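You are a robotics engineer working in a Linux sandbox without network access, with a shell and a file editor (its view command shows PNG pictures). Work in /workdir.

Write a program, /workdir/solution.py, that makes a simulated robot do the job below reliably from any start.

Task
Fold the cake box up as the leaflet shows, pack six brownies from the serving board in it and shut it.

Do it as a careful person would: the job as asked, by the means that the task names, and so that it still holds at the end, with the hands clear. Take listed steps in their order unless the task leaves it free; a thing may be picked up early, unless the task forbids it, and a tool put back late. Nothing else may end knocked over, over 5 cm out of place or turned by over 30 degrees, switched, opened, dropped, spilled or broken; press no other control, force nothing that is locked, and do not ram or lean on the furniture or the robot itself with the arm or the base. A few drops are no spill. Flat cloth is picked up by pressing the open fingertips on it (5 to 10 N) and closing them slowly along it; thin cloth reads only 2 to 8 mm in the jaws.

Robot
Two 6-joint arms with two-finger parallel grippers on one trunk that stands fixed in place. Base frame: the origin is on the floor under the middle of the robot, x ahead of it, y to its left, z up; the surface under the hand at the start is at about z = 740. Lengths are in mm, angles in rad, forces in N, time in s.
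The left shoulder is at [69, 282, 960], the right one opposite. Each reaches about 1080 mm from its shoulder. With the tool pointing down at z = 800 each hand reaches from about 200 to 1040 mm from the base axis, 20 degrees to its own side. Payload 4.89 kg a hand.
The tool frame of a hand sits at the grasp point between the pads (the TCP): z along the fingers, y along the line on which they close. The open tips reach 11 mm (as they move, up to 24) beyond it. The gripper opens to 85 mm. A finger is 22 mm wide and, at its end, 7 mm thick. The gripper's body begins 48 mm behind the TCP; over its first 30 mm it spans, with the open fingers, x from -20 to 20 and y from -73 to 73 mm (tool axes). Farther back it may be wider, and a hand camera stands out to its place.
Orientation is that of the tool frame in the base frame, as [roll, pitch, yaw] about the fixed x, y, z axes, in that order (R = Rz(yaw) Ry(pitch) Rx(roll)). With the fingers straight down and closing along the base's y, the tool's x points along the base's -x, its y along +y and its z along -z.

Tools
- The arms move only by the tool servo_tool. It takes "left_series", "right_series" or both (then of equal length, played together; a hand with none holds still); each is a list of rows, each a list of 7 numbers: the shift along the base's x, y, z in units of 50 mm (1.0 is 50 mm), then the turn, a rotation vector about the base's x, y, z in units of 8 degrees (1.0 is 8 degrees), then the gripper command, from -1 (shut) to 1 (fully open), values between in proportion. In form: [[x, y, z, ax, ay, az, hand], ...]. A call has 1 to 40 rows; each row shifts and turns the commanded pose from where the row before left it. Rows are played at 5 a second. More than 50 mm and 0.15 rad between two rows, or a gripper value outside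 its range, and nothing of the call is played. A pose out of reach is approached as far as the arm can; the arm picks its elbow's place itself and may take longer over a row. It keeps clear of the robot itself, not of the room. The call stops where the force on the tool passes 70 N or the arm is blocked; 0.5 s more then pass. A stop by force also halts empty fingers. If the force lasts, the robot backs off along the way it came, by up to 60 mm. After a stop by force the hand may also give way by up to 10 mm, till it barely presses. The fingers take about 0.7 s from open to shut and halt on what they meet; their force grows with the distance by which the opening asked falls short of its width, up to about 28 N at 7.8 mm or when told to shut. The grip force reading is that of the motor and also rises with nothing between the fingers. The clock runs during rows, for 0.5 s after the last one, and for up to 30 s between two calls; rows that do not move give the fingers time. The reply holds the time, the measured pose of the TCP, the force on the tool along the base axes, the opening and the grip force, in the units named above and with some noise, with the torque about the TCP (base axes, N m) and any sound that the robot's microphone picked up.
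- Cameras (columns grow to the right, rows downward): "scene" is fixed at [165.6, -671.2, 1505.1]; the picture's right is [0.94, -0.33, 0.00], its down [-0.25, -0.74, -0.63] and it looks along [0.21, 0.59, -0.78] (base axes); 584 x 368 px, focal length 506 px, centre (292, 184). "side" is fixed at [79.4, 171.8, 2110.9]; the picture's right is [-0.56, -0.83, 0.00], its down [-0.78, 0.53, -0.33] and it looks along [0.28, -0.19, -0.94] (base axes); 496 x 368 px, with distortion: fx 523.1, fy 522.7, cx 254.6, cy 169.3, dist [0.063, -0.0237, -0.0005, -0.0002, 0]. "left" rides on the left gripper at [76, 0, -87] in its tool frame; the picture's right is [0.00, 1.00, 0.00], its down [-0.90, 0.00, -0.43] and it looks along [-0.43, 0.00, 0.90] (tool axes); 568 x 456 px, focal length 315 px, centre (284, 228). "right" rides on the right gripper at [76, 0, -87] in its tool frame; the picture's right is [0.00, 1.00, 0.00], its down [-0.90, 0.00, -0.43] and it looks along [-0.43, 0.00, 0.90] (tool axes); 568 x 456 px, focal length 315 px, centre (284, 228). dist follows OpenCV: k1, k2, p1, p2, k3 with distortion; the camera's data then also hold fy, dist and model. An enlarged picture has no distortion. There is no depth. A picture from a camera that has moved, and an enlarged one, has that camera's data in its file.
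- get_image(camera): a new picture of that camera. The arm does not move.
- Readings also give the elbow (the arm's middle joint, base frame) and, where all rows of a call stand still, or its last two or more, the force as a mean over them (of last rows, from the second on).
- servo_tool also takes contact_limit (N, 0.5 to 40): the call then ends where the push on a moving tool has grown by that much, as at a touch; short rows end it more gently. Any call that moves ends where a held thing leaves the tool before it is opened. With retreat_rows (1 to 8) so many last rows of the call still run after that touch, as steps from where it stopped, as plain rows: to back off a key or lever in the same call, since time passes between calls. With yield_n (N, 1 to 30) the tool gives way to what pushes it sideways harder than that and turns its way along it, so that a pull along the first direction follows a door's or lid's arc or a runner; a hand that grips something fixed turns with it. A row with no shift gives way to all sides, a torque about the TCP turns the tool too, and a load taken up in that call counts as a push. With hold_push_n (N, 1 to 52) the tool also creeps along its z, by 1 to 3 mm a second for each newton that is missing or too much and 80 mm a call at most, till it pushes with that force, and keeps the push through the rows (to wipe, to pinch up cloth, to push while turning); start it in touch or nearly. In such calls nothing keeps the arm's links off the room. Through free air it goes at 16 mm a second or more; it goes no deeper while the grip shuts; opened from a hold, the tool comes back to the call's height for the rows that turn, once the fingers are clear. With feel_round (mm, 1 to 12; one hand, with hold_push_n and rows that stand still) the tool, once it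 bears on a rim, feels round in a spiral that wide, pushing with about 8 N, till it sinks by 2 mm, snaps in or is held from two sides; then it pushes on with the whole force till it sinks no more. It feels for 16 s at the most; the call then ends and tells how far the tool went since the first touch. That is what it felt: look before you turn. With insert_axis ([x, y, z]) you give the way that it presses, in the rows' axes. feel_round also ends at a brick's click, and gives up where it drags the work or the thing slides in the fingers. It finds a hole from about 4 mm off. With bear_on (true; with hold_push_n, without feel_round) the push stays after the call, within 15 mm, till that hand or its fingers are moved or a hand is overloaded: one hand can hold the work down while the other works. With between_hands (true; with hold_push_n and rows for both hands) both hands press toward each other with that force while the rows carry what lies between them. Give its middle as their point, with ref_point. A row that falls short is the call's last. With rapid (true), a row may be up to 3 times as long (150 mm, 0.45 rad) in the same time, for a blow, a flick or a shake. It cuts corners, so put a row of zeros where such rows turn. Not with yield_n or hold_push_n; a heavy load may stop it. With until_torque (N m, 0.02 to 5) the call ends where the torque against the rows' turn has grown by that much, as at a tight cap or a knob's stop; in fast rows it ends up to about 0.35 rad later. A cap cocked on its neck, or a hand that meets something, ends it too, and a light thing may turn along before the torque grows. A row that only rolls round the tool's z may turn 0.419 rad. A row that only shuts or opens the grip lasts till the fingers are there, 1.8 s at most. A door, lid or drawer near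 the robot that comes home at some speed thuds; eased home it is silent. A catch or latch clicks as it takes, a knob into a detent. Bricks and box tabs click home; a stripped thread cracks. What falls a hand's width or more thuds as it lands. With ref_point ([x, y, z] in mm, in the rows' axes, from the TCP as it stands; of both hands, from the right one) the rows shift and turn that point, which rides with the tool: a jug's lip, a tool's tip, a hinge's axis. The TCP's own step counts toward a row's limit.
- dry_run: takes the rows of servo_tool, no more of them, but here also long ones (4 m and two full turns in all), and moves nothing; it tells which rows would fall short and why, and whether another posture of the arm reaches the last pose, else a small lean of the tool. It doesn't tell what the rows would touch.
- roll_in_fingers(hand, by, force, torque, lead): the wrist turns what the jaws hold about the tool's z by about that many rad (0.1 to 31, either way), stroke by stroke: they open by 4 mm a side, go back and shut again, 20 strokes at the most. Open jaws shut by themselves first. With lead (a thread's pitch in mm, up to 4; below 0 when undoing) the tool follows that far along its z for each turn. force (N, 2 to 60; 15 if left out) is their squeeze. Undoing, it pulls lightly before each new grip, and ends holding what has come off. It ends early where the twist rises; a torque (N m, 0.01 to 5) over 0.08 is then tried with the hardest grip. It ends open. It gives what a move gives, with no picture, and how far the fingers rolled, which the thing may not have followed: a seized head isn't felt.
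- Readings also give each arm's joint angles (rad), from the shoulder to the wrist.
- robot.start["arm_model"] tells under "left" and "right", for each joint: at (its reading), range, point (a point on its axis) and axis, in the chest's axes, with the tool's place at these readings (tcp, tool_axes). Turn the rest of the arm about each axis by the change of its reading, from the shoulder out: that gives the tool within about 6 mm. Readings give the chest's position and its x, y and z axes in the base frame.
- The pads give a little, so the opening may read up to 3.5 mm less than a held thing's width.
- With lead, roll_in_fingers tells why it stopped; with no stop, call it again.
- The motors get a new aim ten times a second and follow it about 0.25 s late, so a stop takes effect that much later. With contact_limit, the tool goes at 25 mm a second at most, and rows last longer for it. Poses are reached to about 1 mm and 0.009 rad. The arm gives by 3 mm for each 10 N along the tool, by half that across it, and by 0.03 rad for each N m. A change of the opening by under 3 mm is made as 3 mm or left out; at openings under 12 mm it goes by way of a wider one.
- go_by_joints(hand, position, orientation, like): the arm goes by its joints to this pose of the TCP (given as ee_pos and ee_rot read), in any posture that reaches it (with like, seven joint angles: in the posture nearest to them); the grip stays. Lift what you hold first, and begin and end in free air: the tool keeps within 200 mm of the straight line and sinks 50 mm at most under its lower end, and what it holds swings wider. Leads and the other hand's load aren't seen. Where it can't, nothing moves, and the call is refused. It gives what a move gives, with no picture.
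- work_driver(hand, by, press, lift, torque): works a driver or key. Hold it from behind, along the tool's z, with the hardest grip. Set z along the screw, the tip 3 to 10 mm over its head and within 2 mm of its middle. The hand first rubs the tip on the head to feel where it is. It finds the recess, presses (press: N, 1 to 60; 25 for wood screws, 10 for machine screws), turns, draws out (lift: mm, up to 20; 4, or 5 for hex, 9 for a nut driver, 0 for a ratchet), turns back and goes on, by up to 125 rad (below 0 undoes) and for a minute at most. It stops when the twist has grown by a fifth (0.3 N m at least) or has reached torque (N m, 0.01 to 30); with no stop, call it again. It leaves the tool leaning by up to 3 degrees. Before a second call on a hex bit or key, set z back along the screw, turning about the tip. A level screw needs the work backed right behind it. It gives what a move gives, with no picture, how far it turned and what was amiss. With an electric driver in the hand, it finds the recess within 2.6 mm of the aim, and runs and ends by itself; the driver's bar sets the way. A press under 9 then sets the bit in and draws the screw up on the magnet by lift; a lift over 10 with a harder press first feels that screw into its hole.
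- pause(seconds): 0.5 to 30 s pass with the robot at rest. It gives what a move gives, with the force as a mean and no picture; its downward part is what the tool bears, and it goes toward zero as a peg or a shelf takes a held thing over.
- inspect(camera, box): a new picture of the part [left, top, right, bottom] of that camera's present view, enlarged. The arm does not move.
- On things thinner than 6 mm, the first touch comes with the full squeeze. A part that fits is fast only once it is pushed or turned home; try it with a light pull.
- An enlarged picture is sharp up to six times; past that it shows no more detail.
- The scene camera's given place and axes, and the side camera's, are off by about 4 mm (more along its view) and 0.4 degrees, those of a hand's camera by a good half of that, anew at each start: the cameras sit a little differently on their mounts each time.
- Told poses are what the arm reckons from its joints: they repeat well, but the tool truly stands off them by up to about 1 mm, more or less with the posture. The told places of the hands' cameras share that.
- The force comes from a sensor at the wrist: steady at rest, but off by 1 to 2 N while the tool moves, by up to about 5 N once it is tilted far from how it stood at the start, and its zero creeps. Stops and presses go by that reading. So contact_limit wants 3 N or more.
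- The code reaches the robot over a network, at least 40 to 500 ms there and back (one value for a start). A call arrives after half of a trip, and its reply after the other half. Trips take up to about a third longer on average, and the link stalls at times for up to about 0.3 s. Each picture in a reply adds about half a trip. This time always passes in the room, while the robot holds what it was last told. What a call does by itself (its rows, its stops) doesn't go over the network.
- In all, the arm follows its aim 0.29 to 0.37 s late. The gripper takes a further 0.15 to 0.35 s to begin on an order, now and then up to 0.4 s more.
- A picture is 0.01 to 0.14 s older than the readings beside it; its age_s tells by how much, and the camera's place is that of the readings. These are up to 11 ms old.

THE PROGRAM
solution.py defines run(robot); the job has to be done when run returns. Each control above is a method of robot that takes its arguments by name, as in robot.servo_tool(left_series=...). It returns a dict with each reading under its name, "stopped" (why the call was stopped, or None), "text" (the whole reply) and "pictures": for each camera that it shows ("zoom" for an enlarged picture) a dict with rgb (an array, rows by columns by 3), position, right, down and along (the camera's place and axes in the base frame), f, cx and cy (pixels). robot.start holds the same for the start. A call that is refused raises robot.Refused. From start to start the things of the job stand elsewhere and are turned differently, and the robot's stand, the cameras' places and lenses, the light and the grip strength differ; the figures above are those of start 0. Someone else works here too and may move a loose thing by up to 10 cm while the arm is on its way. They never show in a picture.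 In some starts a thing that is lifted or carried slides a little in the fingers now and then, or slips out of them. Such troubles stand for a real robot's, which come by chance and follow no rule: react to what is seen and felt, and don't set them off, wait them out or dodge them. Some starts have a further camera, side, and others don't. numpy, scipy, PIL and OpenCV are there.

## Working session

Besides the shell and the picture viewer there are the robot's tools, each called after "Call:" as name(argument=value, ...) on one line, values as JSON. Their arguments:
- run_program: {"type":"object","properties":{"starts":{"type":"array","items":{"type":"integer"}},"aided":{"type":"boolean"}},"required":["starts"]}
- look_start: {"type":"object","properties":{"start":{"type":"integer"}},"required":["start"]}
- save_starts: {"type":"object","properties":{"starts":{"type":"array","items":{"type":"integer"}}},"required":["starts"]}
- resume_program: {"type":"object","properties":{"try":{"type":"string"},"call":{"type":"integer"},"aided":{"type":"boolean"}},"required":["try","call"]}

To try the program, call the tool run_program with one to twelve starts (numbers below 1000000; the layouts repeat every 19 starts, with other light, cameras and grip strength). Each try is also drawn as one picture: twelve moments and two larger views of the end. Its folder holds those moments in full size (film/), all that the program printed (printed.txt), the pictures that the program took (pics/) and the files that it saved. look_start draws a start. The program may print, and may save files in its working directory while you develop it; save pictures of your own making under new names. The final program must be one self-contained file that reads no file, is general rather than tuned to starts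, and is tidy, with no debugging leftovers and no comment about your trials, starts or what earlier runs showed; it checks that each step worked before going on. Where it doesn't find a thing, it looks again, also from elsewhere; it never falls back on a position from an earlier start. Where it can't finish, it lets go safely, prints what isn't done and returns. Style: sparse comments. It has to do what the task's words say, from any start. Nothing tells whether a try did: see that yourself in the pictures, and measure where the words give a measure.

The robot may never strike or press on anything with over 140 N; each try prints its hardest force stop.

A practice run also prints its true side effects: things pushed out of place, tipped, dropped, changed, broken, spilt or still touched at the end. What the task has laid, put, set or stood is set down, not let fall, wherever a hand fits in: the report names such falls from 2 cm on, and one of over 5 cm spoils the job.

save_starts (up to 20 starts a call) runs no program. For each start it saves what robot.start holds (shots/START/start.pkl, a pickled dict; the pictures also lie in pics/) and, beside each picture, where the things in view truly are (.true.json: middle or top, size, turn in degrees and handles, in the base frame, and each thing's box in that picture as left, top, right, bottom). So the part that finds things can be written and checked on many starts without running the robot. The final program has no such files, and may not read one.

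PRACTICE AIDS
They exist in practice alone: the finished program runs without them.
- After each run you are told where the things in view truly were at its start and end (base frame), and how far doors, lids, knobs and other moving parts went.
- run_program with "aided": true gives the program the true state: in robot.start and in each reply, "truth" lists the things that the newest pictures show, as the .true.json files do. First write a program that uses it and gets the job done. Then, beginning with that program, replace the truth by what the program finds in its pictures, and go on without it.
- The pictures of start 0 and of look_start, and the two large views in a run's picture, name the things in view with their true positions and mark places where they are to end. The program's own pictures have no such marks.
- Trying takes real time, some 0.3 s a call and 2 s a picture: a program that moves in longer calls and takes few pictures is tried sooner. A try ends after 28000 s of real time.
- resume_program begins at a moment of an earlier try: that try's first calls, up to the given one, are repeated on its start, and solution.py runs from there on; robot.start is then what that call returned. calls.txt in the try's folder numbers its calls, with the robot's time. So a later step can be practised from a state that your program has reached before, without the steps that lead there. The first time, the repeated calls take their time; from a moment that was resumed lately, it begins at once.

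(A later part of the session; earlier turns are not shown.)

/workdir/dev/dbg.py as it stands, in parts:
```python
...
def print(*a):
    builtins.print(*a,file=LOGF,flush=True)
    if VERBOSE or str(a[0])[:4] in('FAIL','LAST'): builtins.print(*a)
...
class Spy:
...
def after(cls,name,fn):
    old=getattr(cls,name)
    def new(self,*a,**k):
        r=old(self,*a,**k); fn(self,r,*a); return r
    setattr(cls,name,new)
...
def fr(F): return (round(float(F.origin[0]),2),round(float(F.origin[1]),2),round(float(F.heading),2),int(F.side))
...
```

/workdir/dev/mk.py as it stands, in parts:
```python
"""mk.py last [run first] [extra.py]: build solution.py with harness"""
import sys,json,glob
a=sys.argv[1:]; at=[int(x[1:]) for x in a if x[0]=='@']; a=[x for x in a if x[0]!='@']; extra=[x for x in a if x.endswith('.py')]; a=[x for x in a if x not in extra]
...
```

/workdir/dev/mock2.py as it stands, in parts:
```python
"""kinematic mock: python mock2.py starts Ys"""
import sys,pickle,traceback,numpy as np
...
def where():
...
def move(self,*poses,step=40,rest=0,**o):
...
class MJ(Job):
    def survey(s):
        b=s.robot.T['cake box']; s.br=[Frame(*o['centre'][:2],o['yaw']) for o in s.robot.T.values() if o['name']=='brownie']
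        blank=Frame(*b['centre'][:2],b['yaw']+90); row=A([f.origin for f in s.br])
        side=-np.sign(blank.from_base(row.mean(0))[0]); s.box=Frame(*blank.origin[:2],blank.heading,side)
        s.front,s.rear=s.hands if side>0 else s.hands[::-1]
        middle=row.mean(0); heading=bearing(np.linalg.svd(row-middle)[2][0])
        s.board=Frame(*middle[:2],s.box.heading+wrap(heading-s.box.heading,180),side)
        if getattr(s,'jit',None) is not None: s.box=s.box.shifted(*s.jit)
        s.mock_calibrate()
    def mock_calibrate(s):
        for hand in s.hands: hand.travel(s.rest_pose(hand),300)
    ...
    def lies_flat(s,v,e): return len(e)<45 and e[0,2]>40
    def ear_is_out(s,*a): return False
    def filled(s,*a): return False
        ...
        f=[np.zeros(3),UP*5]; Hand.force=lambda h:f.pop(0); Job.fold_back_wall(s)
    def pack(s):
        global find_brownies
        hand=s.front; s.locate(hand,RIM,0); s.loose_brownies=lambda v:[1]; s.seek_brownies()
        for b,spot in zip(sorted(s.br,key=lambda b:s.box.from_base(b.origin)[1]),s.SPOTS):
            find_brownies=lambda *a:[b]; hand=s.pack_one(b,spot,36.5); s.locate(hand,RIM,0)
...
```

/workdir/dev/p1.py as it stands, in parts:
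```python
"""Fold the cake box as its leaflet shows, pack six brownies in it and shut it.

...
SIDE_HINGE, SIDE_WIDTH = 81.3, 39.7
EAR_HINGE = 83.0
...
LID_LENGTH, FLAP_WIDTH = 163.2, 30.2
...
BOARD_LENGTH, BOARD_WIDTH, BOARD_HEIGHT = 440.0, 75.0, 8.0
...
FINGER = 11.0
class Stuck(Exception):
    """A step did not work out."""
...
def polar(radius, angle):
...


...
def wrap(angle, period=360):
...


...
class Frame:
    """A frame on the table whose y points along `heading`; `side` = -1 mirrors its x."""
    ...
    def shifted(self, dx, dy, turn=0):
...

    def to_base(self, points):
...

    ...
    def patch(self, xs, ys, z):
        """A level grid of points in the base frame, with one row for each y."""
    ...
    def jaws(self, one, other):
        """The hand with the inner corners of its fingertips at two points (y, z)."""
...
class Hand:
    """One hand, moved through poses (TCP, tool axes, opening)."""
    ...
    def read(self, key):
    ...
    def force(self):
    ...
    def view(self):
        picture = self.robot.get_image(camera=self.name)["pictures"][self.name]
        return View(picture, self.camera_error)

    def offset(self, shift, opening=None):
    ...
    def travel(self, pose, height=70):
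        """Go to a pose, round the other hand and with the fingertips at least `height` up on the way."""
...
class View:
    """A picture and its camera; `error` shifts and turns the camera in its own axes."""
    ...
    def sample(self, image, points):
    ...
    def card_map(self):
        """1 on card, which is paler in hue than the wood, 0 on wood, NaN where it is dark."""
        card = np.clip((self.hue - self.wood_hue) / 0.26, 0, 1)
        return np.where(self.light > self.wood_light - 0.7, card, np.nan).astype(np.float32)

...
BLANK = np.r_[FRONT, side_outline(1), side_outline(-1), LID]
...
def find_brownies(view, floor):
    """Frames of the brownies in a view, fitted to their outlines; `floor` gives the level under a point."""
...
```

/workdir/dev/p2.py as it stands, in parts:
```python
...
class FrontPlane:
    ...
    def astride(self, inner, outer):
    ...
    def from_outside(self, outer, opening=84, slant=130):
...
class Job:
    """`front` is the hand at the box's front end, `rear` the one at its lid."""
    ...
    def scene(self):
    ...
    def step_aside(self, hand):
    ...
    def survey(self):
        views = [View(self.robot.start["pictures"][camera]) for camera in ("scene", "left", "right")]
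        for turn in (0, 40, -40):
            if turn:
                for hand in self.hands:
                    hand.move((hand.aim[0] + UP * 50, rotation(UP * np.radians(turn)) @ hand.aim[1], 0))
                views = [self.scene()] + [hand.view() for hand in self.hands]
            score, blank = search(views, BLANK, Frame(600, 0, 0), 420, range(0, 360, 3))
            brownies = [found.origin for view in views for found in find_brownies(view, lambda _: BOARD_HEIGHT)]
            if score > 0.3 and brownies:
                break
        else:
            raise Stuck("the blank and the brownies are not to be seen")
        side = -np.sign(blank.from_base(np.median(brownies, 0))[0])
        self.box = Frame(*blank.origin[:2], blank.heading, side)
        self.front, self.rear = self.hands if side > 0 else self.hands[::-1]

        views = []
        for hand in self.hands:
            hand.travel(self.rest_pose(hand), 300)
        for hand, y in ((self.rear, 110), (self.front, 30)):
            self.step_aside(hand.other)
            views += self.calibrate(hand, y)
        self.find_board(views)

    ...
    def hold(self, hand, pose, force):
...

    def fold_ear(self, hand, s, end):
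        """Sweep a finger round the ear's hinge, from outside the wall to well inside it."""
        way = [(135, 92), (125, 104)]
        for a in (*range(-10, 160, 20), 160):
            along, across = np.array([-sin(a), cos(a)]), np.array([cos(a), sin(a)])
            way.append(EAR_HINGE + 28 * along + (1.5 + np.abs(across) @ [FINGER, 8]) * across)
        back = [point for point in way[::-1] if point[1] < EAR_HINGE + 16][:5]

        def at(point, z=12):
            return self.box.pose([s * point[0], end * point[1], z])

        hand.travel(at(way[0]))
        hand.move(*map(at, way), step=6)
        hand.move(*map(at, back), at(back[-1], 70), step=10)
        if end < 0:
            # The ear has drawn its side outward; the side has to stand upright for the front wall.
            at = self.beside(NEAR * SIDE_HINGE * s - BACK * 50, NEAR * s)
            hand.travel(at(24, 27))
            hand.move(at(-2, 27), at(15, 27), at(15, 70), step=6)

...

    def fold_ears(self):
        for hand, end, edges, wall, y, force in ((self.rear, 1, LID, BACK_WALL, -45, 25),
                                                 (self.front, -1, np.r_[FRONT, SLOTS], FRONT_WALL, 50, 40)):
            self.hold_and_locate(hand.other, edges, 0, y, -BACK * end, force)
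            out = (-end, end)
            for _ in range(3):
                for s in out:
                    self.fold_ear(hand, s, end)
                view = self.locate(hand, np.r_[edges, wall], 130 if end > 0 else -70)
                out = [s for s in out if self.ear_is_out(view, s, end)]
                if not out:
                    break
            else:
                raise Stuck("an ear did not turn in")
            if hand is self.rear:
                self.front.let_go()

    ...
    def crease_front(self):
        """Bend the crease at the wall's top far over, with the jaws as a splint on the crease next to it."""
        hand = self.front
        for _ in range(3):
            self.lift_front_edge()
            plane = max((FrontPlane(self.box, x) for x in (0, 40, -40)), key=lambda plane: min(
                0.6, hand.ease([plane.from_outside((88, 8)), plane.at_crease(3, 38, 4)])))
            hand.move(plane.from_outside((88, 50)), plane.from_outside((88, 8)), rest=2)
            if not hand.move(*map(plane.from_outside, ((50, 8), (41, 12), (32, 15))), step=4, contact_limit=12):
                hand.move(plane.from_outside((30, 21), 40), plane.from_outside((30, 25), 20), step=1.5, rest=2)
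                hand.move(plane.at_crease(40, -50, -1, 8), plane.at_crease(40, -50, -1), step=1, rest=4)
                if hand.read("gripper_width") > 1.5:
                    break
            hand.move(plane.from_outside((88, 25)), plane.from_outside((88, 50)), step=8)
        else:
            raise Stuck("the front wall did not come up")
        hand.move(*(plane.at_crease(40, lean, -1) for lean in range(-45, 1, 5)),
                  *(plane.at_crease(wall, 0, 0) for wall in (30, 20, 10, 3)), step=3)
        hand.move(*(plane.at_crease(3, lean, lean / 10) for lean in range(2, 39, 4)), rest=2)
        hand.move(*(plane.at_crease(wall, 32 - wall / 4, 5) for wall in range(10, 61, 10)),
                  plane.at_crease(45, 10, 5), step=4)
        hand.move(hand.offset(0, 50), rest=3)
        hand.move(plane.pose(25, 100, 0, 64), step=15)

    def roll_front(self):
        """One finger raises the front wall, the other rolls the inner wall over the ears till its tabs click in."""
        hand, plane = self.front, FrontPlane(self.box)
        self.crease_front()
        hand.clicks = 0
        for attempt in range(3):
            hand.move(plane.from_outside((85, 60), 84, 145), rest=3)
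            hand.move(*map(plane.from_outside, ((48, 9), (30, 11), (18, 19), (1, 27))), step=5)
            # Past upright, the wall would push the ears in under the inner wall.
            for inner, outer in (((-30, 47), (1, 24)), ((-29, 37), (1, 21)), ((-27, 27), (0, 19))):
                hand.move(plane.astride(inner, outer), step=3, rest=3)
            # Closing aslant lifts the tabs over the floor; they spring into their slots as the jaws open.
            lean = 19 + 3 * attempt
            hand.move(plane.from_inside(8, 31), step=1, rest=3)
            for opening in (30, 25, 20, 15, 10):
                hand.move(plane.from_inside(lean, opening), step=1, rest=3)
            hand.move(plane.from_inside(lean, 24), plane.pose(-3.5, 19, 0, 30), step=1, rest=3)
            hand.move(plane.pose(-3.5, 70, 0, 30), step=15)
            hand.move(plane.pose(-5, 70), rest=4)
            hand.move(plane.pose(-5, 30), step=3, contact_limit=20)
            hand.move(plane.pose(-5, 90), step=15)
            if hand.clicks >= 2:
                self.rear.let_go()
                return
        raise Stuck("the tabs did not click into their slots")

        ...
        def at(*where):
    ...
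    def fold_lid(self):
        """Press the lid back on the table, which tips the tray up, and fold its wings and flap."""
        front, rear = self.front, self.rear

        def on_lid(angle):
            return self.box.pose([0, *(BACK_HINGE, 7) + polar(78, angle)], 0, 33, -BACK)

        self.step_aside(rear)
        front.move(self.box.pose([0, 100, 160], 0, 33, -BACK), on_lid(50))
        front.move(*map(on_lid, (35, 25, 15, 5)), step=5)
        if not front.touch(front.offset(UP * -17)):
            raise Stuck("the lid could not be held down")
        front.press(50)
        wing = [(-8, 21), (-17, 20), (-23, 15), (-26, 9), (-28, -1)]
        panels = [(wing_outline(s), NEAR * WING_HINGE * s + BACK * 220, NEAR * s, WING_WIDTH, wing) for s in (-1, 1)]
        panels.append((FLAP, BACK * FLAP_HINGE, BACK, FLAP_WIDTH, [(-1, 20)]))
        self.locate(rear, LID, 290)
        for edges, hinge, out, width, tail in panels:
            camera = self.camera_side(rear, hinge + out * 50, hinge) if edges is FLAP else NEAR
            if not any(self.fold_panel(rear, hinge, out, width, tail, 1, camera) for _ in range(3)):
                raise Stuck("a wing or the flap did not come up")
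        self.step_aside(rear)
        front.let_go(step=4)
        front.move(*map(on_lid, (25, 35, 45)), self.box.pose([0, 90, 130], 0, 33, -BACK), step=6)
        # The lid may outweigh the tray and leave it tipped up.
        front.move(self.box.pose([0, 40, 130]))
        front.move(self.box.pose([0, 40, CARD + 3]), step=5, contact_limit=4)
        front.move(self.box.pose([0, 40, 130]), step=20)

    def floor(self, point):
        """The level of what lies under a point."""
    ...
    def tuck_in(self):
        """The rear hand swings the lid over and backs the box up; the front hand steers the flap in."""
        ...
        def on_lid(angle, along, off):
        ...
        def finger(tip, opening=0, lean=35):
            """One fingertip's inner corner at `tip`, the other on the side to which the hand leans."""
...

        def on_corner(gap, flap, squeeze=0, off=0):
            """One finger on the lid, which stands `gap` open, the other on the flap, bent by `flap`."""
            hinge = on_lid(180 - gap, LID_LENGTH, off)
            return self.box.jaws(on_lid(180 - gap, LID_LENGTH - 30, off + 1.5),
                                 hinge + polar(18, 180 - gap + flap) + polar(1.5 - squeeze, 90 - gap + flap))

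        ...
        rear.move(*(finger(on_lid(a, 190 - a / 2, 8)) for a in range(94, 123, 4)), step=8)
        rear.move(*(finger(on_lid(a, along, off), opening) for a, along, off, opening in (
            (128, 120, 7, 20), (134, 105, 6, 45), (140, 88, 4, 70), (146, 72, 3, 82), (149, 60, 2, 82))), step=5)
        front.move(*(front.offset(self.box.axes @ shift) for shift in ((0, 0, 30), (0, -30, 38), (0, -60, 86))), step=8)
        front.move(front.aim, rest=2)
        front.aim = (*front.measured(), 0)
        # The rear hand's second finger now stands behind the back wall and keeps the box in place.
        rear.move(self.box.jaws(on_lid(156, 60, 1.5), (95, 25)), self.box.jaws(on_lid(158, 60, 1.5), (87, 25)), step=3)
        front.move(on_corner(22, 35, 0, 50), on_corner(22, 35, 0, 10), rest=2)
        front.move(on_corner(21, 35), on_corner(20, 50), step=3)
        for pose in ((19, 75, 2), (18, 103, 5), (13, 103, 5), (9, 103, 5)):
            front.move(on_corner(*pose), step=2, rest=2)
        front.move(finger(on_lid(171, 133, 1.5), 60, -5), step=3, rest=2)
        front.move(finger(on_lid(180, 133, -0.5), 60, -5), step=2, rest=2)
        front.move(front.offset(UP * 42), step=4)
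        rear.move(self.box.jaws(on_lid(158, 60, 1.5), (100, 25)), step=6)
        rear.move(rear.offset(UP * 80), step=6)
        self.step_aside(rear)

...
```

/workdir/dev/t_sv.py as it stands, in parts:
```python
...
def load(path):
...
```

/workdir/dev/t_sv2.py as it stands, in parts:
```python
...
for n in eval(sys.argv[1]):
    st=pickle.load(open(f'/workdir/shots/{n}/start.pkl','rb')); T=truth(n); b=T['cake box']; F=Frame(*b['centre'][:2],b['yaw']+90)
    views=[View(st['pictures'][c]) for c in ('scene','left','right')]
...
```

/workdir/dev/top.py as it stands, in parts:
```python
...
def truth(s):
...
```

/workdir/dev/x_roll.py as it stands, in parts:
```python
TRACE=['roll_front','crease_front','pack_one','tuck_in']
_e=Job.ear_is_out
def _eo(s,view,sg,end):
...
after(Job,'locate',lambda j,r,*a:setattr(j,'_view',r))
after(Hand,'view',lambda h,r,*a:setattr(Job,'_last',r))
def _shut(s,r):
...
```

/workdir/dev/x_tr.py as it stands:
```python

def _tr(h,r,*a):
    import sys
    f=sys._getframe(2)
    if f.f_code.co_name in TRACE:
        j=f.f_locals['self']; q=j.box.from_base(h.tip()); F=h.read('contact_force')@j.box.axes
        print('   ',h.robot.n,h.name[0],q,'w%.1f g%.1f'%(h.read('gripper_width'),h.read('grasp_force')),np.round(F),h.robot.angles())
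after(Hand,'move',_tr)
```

View /tmp/m.png

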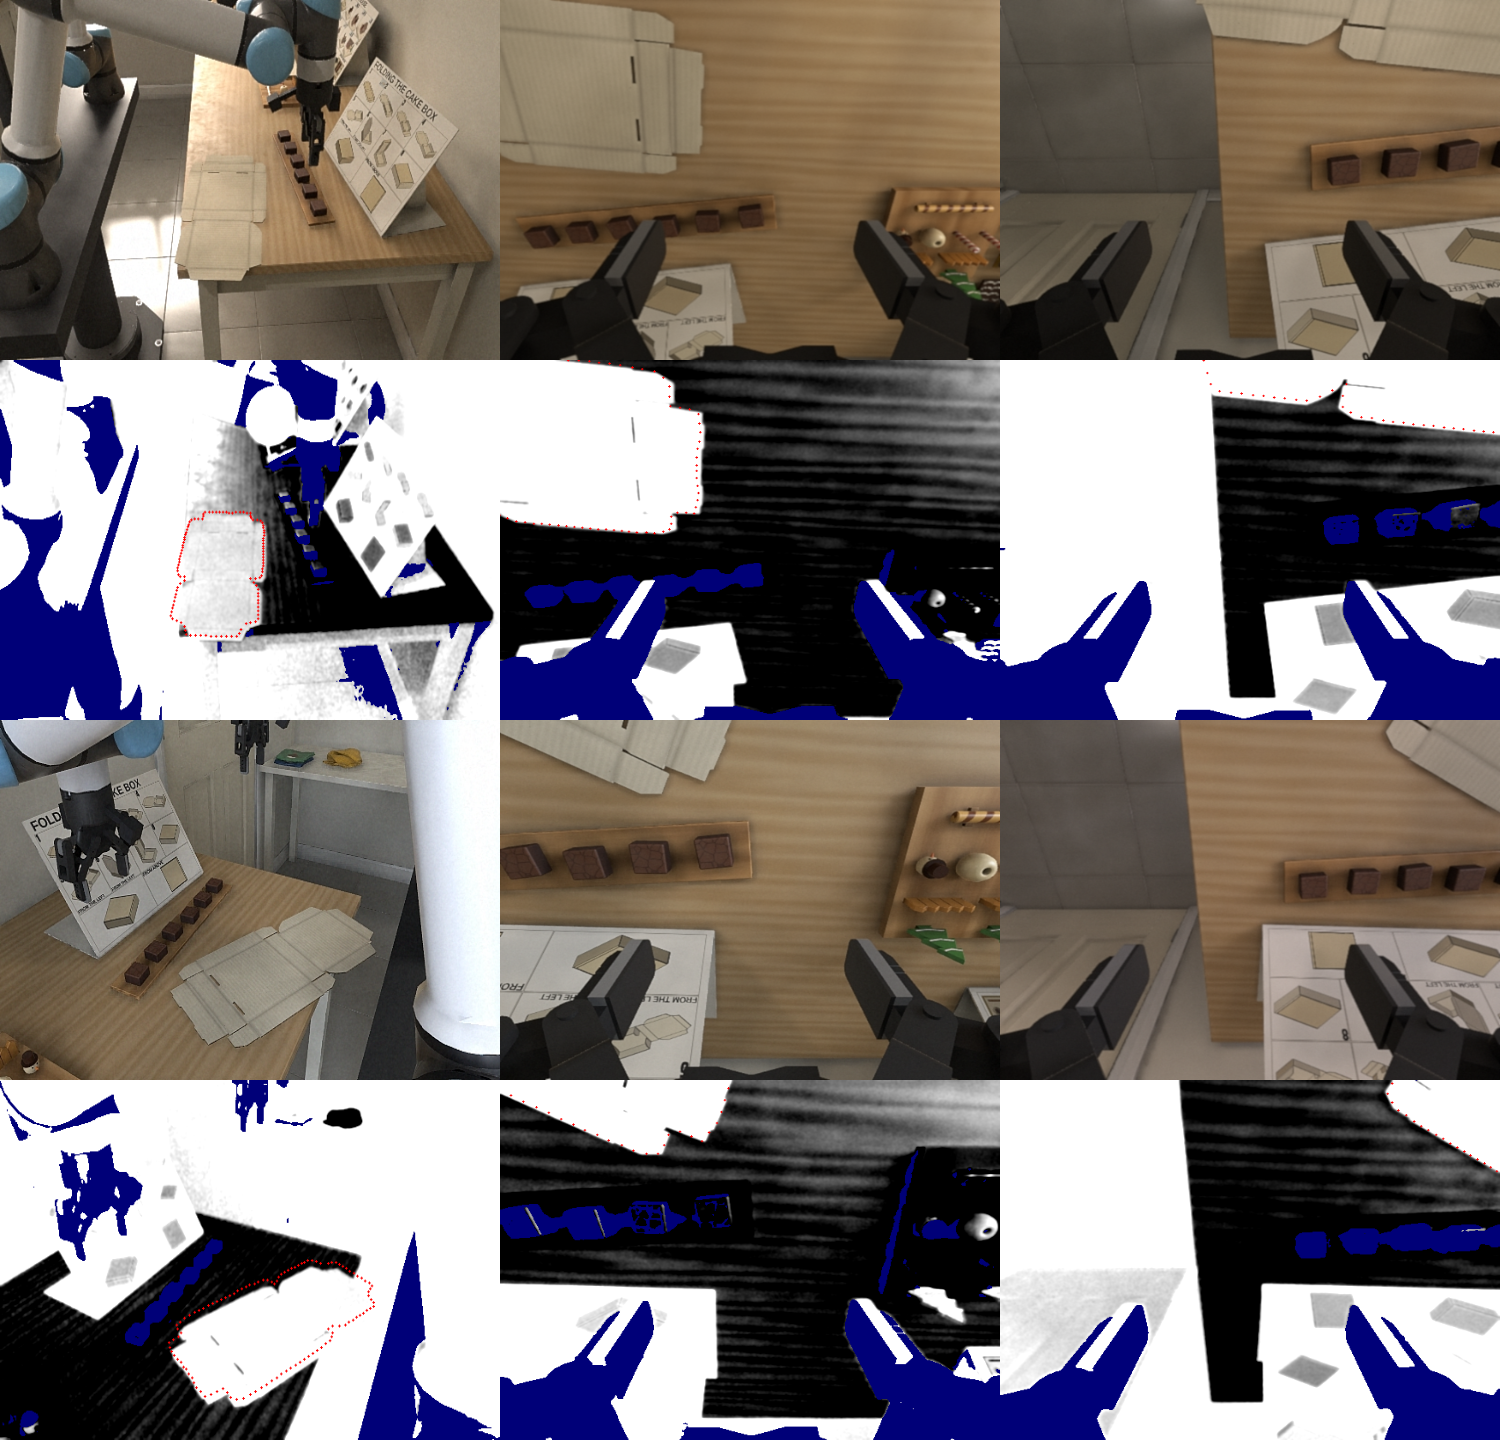

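```bash
cd /workdir/dev; cat > t_sv3.py <<'EOF'
import pickle,sys,json,cv2,numpy as np
exec(open('p1.py').read()+open('p2.py').read())
from top import truth
H=[]
for n in range(59):
    st=pickle.load(open(f'/workdir/shots/{n}/start.pkl','rb')); T=truth(n); b=T['cake box']; F=Frame(*b['centre'][:2],b['yaw']+90)
    L=T.get('leaflet'); row=[]
    for c in ('scene','left','right'):
        v=View(st['pictures'][c]); h=(v.hue-v.wood_hue).astype(np.float32); h[v.light<v.wood_light-.7]=np.nan
        a=v.sample(h,F.patch(np.arange(-70,70,5),np.arange(-150,300,5),3)); a=a[np.isfinite(a)]
        l=np.array([np.nan])
        if L:
            l=v.sample(h,np.array(L['centre'])+np.random.default_rng(0).normal(0,30,(1,300,3))); l=l[np.isfinite(l)]
        row+=[*(np.percentile(a,[25,75]) if len(a)>200 else [np.nan]*2),np.percentile(l,60) if len(l)>100 else np.nan]
    H.append(row)
H=np.array(H); np.set_printoptions(precision=2,suppress=True,linewidth=200)
for q in (0,5,50,95,100): print(q,np.nanpercentile(H,q,axis=0))
EOF
python t_sv3.py
```

```text
0 [0.23 0.24 0.35 0.22 0.25 0.41 0.2  0.21 0.3 ]
5 [0.25 0.27 0.37 0.23 0.26 0.41 0.22 0.24 0.32]
50 [0.28 0.31 0.4  0.26 0.29 0.41 0.26 0.28 0.38]
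95 [0.31 0.33 0.43 0.3  0.32 0.43 0.31 0.32 0.43]
100 [0.32 0.34 0.98 0.31 0.34 0.43 0.35 0.36 0.45]
```

```bash
cd /workdir/dev; cat > t_sv4.py <<'EOF'
import pickle,sys,json,cv2,numpy as np
exec(open('p1.py').read()+open('p2.py').read())
from top import truth
def band(a,b):
    def f(self):
        card=np.interp(self.hue-self.wood_hue,[0,0.26,a,b],[0,1,1,0])
        return np.where(self.light > self.wood_light - 0.7, card, np.nan).astype(np.float32)
    return f
def scores(views,F):
    edges=BLANK; cell, middle = 4.0, edges[:, :3].mean(0); frame=Frame(600,0,0)
    arm = int(np.linalg.norm(edges[:, :3] - middle, axis=1).max() / cell) + 5
    half = int(420 / cell) + arm; centre = frame.to_base(middle)
    grid = centre + cell * np.dstack([*np.mgrid[-half:half + 1, -half:half + 1], np.zeros((2 * half + 1,) * 2)])
    maps = np.array([view.sample(view.card_map(), grid) for view in views]) - 0.5
    card = (np.nansum(maps, 0) / np.maximum(np.isfinite(maps).sum(0), 1)).astype(np.float32)
    g=grid[arm:-arm,arm:-arm]; near=np.linalg.norm(g-F.to_base(middle),axis=2)<40; t=f=0
    for turn in range(0,360,3):
        axes = frame.shifted(0, 0, turn).axes; kernel = np.zeros((2 * arm + 1,) * 2, np.float32)
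        for out in (-11, -5, 5, 11):
            cells = np.rint((edges[:, :3] + out * edges[:, 3:] - middle) @ axes.T / cell).astype(int) + arm
            np.add.at(kernel, (cells[:, 0], cells[:, 1]), -np.sign(out) / (2 * len(edges)))
        s = cv2.filter2D(card, -1, kernel)[arm:-arm, arm:-arm]
        if abs(wrap(turn-F.heading))<10: t=max(t,s[near].max()); f=max(f,s[~near].max())
        else: f=max(f,s.max())
    return t,f
old=View.card_map; R=[]
for n in range(59):
    st=pickle.load(open(f'/workdir/shots/{n}/start.pkl','rb')); T=truth(n); b=T['cake box']; F=Frame(*b['centre'][:2],b['yaw']+90)
    views=[View(st['pictures'][c]) for c in ('scene','left','right')]; r=[]
    for m in (old,band(.33,.41)):
        View.card_map=m; r+=scores(views,F)
    R.append(r)
R=np.array(R)
for k in (0,2):
    o=np.argsort(R[:,k]-R[:,k+1])[:8]; print(' '.join('%d:%.2f/%.2f'%(n,R[n,k],R[n,k+1]) for n in o), 'min true %.2f max false %.2f'%(R[:,k].min(),R[:,k+1].max()))
EOF
python t_sv4.py
```

```text
42:0.33/0.34 36:0.54/0.43 3:0.45/0.33 25:0.42/0.30 21:0.46/0.33 44:0.51/0.35 2:0.50/0.33 22:0.51/0.34 min true 0.33 max false 0.48
36:0.56/0.44 3:0.50/0.39 42:0.46/0.30 25:0.53/0.35 27:0.50/0.32 30:0.52/0.34 49:0.52/0.32 31:0.59/0.39 min true 0.46 max false 0.48
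```

```bash
cd /workdir/dev; python - <<'EOF'
s=open('p1.py').read()
old=s[s.index('        """1 on card, which is paler'):s.index("        return np.where(self.light > self.wood_light - 0.7")]
s=s.replace(old,'''        """1 on card, whose hue lies between the wood's and white, 0 elsewhere, NaN where it is dark."""
        card = np.interp(self.hue - self.wood_hue, [0, 0.26, 0.33, 0.41], [0, 1, 1, 0])
''')
open('p1.py','w').write(s)
s=open('p2.py').read()
old=s[s.index("        views = [View(self.robot.start"):s.index("        side = -np.sign(blank")]
s=s.replace(old,'''        ahead = Frame(600, 0, 90)
        for x, turn in ((-170, 0), (-110, 40), (-110, -40)):
            for hand, y in zip(self.hands, (190, -190)):
                hand.travel(ahead.pose([x, y, 370], camera=[*polar(-1, turn), 0]), 300)
            views = [self.scene()] + [hand.view() for hand in self.hands]
            score, blank = search(views, BLANK, ahead, 420, range(0, 360, 3))
            brownies = [found.origin for view in views for found in find_brownies(view, lambda _: BOARD_HEIGHT)
                        if np.linalg.norm(found.origin - blank.origin) < 500]
            if score > 0.45 and len(brownies) > 2:
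                break
        else:
            raise Stuck("the blank and the brownies are not to be seen")
''')
old=s[s.index("    def fold_ear(self"):s.index("        if end < 0:\n            # The ear has drawn")]
s=s.replace(old,'''    def fold_ear(self, hand, s, end):
        """Sweep a finger round the ear's hinge, rising so that the ear's tip does not drag on the floor."""
        way = [(135, 92, 12), (125, 104, 12)]
        for a in (*range(-10, 160, 20), 160):
            along, across = polar(28, a + 90), polar(1, a)
            way.append((*EAR_HINGE + along + (1.5 + np.abs(across) @ [FINGER, 8]) * across,
                        np.interp(a, (30, 110), (12, 18))))
        way = [self.box.pose([s * x, end * y, z]) for x, y, z in way]
        hand.travel(way[0])
        if not hand.move(*way, step=6, contact_limit=10):
            hand.move(*way[:-6:-1], step=10)
        hand.move(hand.offset(self.box.axes @ [0, 4 * end, 52]), step=10)
''')
old=s[s.index("    def ear_is_out"):s.index("    def fold_ears")]
s=s.replace(old,'''    def ear_is_in(self, view, s, end):
        """The ear's fluted top edge shows along the end of the tray."""
        ears = [self.box.shifted(s * SIDE_HINGE, end * EAR_HINGE, turn * s * end * self.box.side)
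                for turn in (-15, -9, -3, 3)]
        lines = np.vstack([ear.patch(-s * np.arange(6, 37), np.arange(-6, 7), 40) for ear in ears])
        light = np.log(view.sample(view.rgb, lines).sum(2))
        return np.median(np.abs(light[:, 6:] + light[:, :-6] - 2 * light[:, 3:-3]), 1).max() > 0.22

''')
s=s.replace("if self.ear_is_out(view, s, end)]","if not self.ear_is_in(view, s, end)]")
old=s[s.index("            hand.move(*map(plane.from_outside, ((48, 9), (30, 11)"):s.index("            # Closing aslant")]
s=s.replace(old,'''            hand.move(*map(plane.from_outside, ((48, 9), (30, 11), (18, 19), (1, 27))),
                      plane.from_outside((0, 33), 84, 124), step=5, rest=2)
            # The second finger passes over the inner wall's edge and bears on its face.
            hand.move(plane.from_outside((0, 33), 42, 124), step=3, rest=3)
            for inner, z in (((-22, 55), 31), ((-24, 44), 27), ((-25, 33), 22), ((-25, 22), 19)):
                hand.move(plane.astride(inner, (0, z)), step=3, rest=3)
''')
s=s.replace("FLAP_WIDTH, [(-1, 20)]","FLAP_WIDTH, [(-4, 20)]")
old=s[s.index("        def on_corner(gap"):s.index("        self.step_aside(rear)\n        if not self.hold(front")]
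s=s.replace(old,'''        def on_corner(gap, flap, down=26, squeeze=0, off=0):
            """One finger on the lid, which stands `gap` open, the other `down` the flap, bent by `flap`."""
            hinge = on_lid(180 - gap, LID_LENGTH, off)
            return self.box.jaws(on_lid(180 - gap, LID_LENGTH - 30, off + 1.5),
                                 hinge + polar(down, 180 - gap + flap) + polar(1.5 - squeeze, 90 - gap + flap))

''')
old=s[s.index("        front.move(on_corner(22, 35, 0, 50)"):s.index("        front.move(finger(on_lid(171")]
s=s.replace(old,'''        front.move(on_corner(22, 35, off=50), on_corner(22, 35, off=10), rest=2)
        front.move(on_corner(21, 35), on_corner(20, 50), step=3)
        for pose in ((19, 65, 26, 1), (19, 80, 26, 2), (18, 100, 22, 4), (13, 103, 18, 5), (9, 103, 18, 5)):
            front.move(on_corner(*pose), step=2, rest=2)
''')
open('p2.py','w').write(s)
s=open('x_roll.py').read()
old=s[s.index("_e=Job.ear_is_out"):s.index("after(Hand,'view'")]
s=s.replace(old,'''def _eo(s,r,view,sg,end):
    ears = [s.box.shifted(sg * SIDE_HINGE, end * EAR_HINGE, turn * sg * end * s.box.side) for turn in (-15, -9, -3, 3)]
    light = np.log(view.sample(view.rgb, np.vstack([ear.patch(-sg * np.arange(6, 37), np.arange(-6, 7), 40) for ear in ears])).sum(2))
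    print('  earcheck',sg,end,r,'%.2f'%np.median(np.abs(light[:, 6:] + light[:, :-6] - 2 * light[:, 3:-3]), 1).max())
after(Job,'ear_is_in',_eo)
_s=search
def search(*a):
    r=_s(*a); print('  search %.2f'%r[0],fr(r[1])); return r
''').replace("TRACE=['roll_front',","TRACE=['fold_ear','roll_front',")
open('x_roll.py','w').write(s)
s=open('mock2.py').read()
s=s.replace("def ear_is_out(s,*a): return False","def ear_is_in(s,*a): return True").replace("        s.mock_calibrate()\n","""        for hand, y in zip(s.hands, (190, -190)): hand.travel(Frame(600,0,90).pose([-170, y, 370], camera=[*polar(-1, 0), 0]), 300)
        s.mock_calibrate()
""")
open('mock2.py','w').write(s)
EOF
(python m3.py "range(38,48)" "[0]" > /tmp/a.txt &  python m3.py "range(48,57)" "[0]" > /tmp/b.txt; wait); cat /tmp/a.txt /tmp/b.txt
cat > x_exp.py <<'EOF'
TRACE=['tuck_in']
VERBOSE=True
_ang=Spy.angles
Spy.angles=lambda s:re.sub(r' ?(fw|inw|wtop|[LR]be|[LR]s|[LR]fe|[LR]lidwg)=[-0-9]+','',_ang(s))
Job.shut=lambda s:s.tuck_in()
EOF
python mk.py 7 87:40 7 x_tr.py x_exp.py
```

```text
38 Y-50 fold_lid:fold_panel:173r m0.17; shut:tuck_in:535r m0.12; shut:tuck_in:534r m0.13; roll_fron:roll_front:354l m0.16
39 Y-0 
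40 Y-30 shut:tuck_in:534r m0.22
41 Y-110 shut:tuck_in:534r m0.23
42 Y-10 
43 Y-50 
44 Y-10 fold_lid:fold_panel:180r m0.25; fold_lid:fold_panel:175r m0.25
45 Y0 
46 Y-70 roll_fron:crease_front:330l m0.22
47 Y-170 shut:tuck_in:534r m0.23
48 Y-0 
49 Y-10 
50 Y-150 
51 Y-10 shut:tuck_in:539l m0.19; shut:tuck_in:540l m0.19; pack_one:pack_one:455l m0.23
52 Y-170 shut:tuck_in:534r m0.23
53 Y-90 
54 Y-28 fold_back:fold_back_wall:391r m0.23; shut:tuck_in:534l m0.22
55 Y-110 
56 Y-10 
087_start40 call 285
```

Call:
resume_program(try="087_start40", call=285, aided=true)

```text
start 40: the program ran to its end; ended at 823 s after 27 calls; force stops 0; side effects: none; picture: runs/090_start40/film.png
truly, at the start (base frame, mm): cake box middle [568.0, 36.0, 741.0], turned 102.0 degrees; brownie middle [892.0, 58.0, 759.0], turned -134.0 degrees; cake box inside top [566.0, 36.0, 743.0], turned 102.0 degrees; brownie middle [791.0, -45.0, 759.0], turned -136.0 degrees; brownie middle [842.0, 7.0, 759.0], turned -141.0 degrees; brownie middle [734.0, -89.0, 759.0], turned -132.0 degrees; brownie middle [632.0, -191.0, 759.0], turned -135.0 degrees; brownie middle [683.0, -140.0, 759.0], turned -139.0 degrees; cake box right front ear middle [652.0, 157.0, 741.0], turned to 0.0 degrees (shut 90.0, open 0.0); leaflet middle [938.0, -201.0, 873.0], turned -129.0 degrees; cake box right side middle [547.0, 136.0, 741.0], turned to 0.0 degrees (shut 90.0, open 0.0); cake box inner wall middle [716.0, 67.0, 741.0], turned to -0.0 degrees (shut 90.0, open 0.0); cake box wall top middle [694.0, 63.0, 741.0], turned to -0.0 degrees (shut 90.0, open 0.0); cake box front wall middle [672.0, 58.0, 741.0], turned to -0.0 degrees (shut 90.0, open 0.0); serving board middle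 [764.0, -68.0, 744.0], turned -137.0 degrees; cake box left side middle [588.0, -63.0, 741.0], turned to 0.0 degrees (shut 90.0, open 0.0)
truly, at the end (base frame, mm): cake box middle [655.0, 97.0, 741.0], turned 134.0 degrees; brownie middle [644.0, 151.0, 754.0], turned -136.0 degrees; cake box inside top [654.0, 96.0, 743.0], turned 134.0 degrees; brownie middle [677.0, 118.0, 754.0], turned -136.0 degrees; brownie middle [709.0, 85.0, 754.0], turned -136.0 degrees; brownie middle [601.0, 109.0, 754.0], turned -136.0 degrees; brownie middle [634.0, 76.0, 754.0], turned -136.0 degrees; brownie middle [666.0, 42.0, 754.0], turned -136.0 degrees; cake box wall top middle [715.0, 155.0, 780.0], turned to 91.6 degrees (shut 90.0, open 0.0); cake box lid flap middle [709.0, 150.0, 763.0], turned to 85.1 degrees (shut 90.0, open 0.0); cake box inner wall middle [712.0, 153.0, 761.0], turned to 87.4 degrees (shut 90.0, open 0.0); cake box front wall middle [717.0, 158.0, 761.0], turned to 89.2 degrees (shut 90.0, open 0.0); cake box right front ear middle [675.0, 196.0, 761.0], turned to 89.5 degrees (shut 90.0, open 0.0); cake box left front ear middle [755.0, 114.0, 761.0], turned to 89.5 degrees (shut 90.0, open 0.0); cake box lid middle [650.0, 92.0, 779.0], turned to 94.1 degrees (shut 90.0, open 0.0); cake box right lid wing middle [598.0, 148.0, 764.0], turned to 91.9 degrees (shut 90.0, open 0.0)
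truly, parts that move: cake box right front ear turns from 90 (shut) to 0 (open) degrees: 0 at the start, -62.3 to 158.5 on the way, 89.5 at the end; cake box right side turns from 90 (shut) to 0 (open) degrees: 0 at the start, 0 to 155.7 on the way, 89.1 at the end; cake box inner wall turns from 90 (shut) to 0 (open) degrees: -0 at the start, -2 to 108.8 on the way, 87.4 at the end; cake box wall top turns from 90 (shut) to 0 (open) degrees: -0 at the start, -0 to 105.5 on the way, 91.6 at the end; cake box front wall turns from 90 (shut) to 0 (open) degrees: -0 at the start, -0.1 to 90.6 on the way, 89.2 at the end; cake box left side turns from 90 (shut) to 0 (open) degrees: 0 at the start, 0 to 145.8 on the way, 89 at the end; cake box left front ear turns from 90 (shut) to 0 (open) degrees: -0 at the start, -26.5 to 160.4 on the way, 89.5 at the end; cake box left back ear turns from 90 (shut) to 0 (open) degrees: 0 at the start, -26.5 to 155.2 on the way, 89.2 at the end
    292 r [  1.8 314.7  40. ] w0.0 g20.3 [-1.  1.  0.]  lidflap=46
    294 r [  1.6  96.5 185.5] w0.0 g20.3 [-1.  1.  1.]  lid=7 lidflap=46
    295 r [  1.   26.9 153.4] w0.0 g20.5 [-1.  1.  1.]  lid=28 lidflap=46
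    296 r [ 0.9 71.4 49.8] w82.4 g0.7 [-1.  0.  2.] bw=91 lid=56
    297 l [  -1.9 -137.5  119.4] w0.0 g20.6 [ 0. -0. -1.] bw=91 lid=56 lidflap=46
    298 l [  -1.9 -137.4  119.6] w0.0 g21.0 [ 0. -1. -1.] bw=91 lid=56 lidflap=46
    299 r [ 1.3 61.  44.3] w68.4 g0.5 [-2.  2.  1.] bw=91 lid=65 lidflap=46
    300 l [  0.4 -59.8 103.4] w54.7 g0.1 [-0.  1.  1.] bw=91 lid=65 lidflap=46
    301 l [ -0.1 -64.3  86. ] w51.8 g0.0 [ 0. -1.  1.] bw=89 lid=71 lidflap=53
    302 l [  0.1 -63.1  80.4] w48.2 g0.4 [-0. -1.  0.] bw=85 lid=78 lidflap=55
    303 l [  0.1 -60.3  77.8] w43.6 g1.6 [-0. -3.  1.] bw=85 lid=78 lidflap=70
    304 l [ -0.2 -56.   76.4] w33.5 g2.1 [ 0. -4.  1.] bw=85 lid=78 lidflap=94
    305 l [  0.2 -57.2  66.4] w30.2 g4.1 [ 0. -4.  1.] bw=85 lid=82 lidflap=99
    306 l [  0.3 -58.1  56.1] w30.2 g3.5 [ 1. -5.  1.] bw=86 lid=85 lidflap=100
    307 l [  0.7 -74.5  59.4] w60.1 g0.1 [ 0.  0. -1.] bw=86 lid=86 lidflap=88
    308 l [  0.2 -75.7  37.5] w60.1 g0.6 [-0. -0.  2.] bw=87 lid=94 lidflap=85
    309 l [  0.3 -76.   78.6] w60.1 g0.0 [ 0.  0. -0.] bw=87 lid=94 lidflap=85
    310 r [ 1.7 67.7 43.7] w79.2 g0.0 [-1.  0.  0.] bw=87 lid=94 lidflap=85
    311 r [  1.5  67.8 123.5] w79.2 g0.0 [-1.  1.  0.] bw=87 lid=94 lidflap=85
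LAST 7 shutting call 312 t823  lid=94 lidflap=85
```

```bash
cd /workdir/dev; python - <<'EOF'
s=open('p2.py').read()
old=s[s.index("        front.move(on_corner(22, 35, off=50)"):s.index("        front.move(finger(on_lid(171")]
s=s.replace(old,'''        for gap in (19, 17, 15):
            front.move(on_corner(22, 35, off=50), on_corner(22, 35, off=10), rest=2)
            idle = front.force()
            front.move(on_corner(gap + 2, 35), on_corner(gap + 1, 50), step=3)
            for pose in ((gap, 65, 26, 1), (gap, 80, 26, 2), (gap - 1, 100, 22, 4)):
                front.move(on_corner(*pose), step=2, rest=2)
            if (idle - front.force()) @ self.box.axes[:, 1] > 1.5:
                break
        else:
            raise Stuck("the flap slipped from the finger")
        for gap in (13, 9):
            front.move(on_corner(gap, 103, 18, 5), step=2, rest=2)
''')
s=s.replace("step=4, contact_limit=12)","step=4, contact_limit=16)")
open('p2.py','w').write(s)
s=open('mock2.py').read()
s=s.replace("    def pack(s):","""    def tuck_in(s):
        f=[np.zeros(3),-s.box.axes[:,1]*5]; Hand.force=lambda h:f.pop(0); Job.tuck_in(s)
    def pack(s):""")
open('mock2.py','w').write(s)
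EOF
python m3.py "[38]" "[0]"; python mk.py 7 x_tr.py x_roll.py && python smoke.py
```

```text
38 Y-50 fold_lid:fold_panel:173r m0.17; shut:tuck_in:535r m0.12; shut:tuck_in:534r m0.13; roll_fron:roll_front:354l m0.16
FAIL Refused('smoke end') call 12  [('survey', 595), ('calibrate', 602), ('look', 554), ('travel', 299), ('move', 245), ('play', 254), ('f', 1115), ('f', 12)]
smoke ok
```

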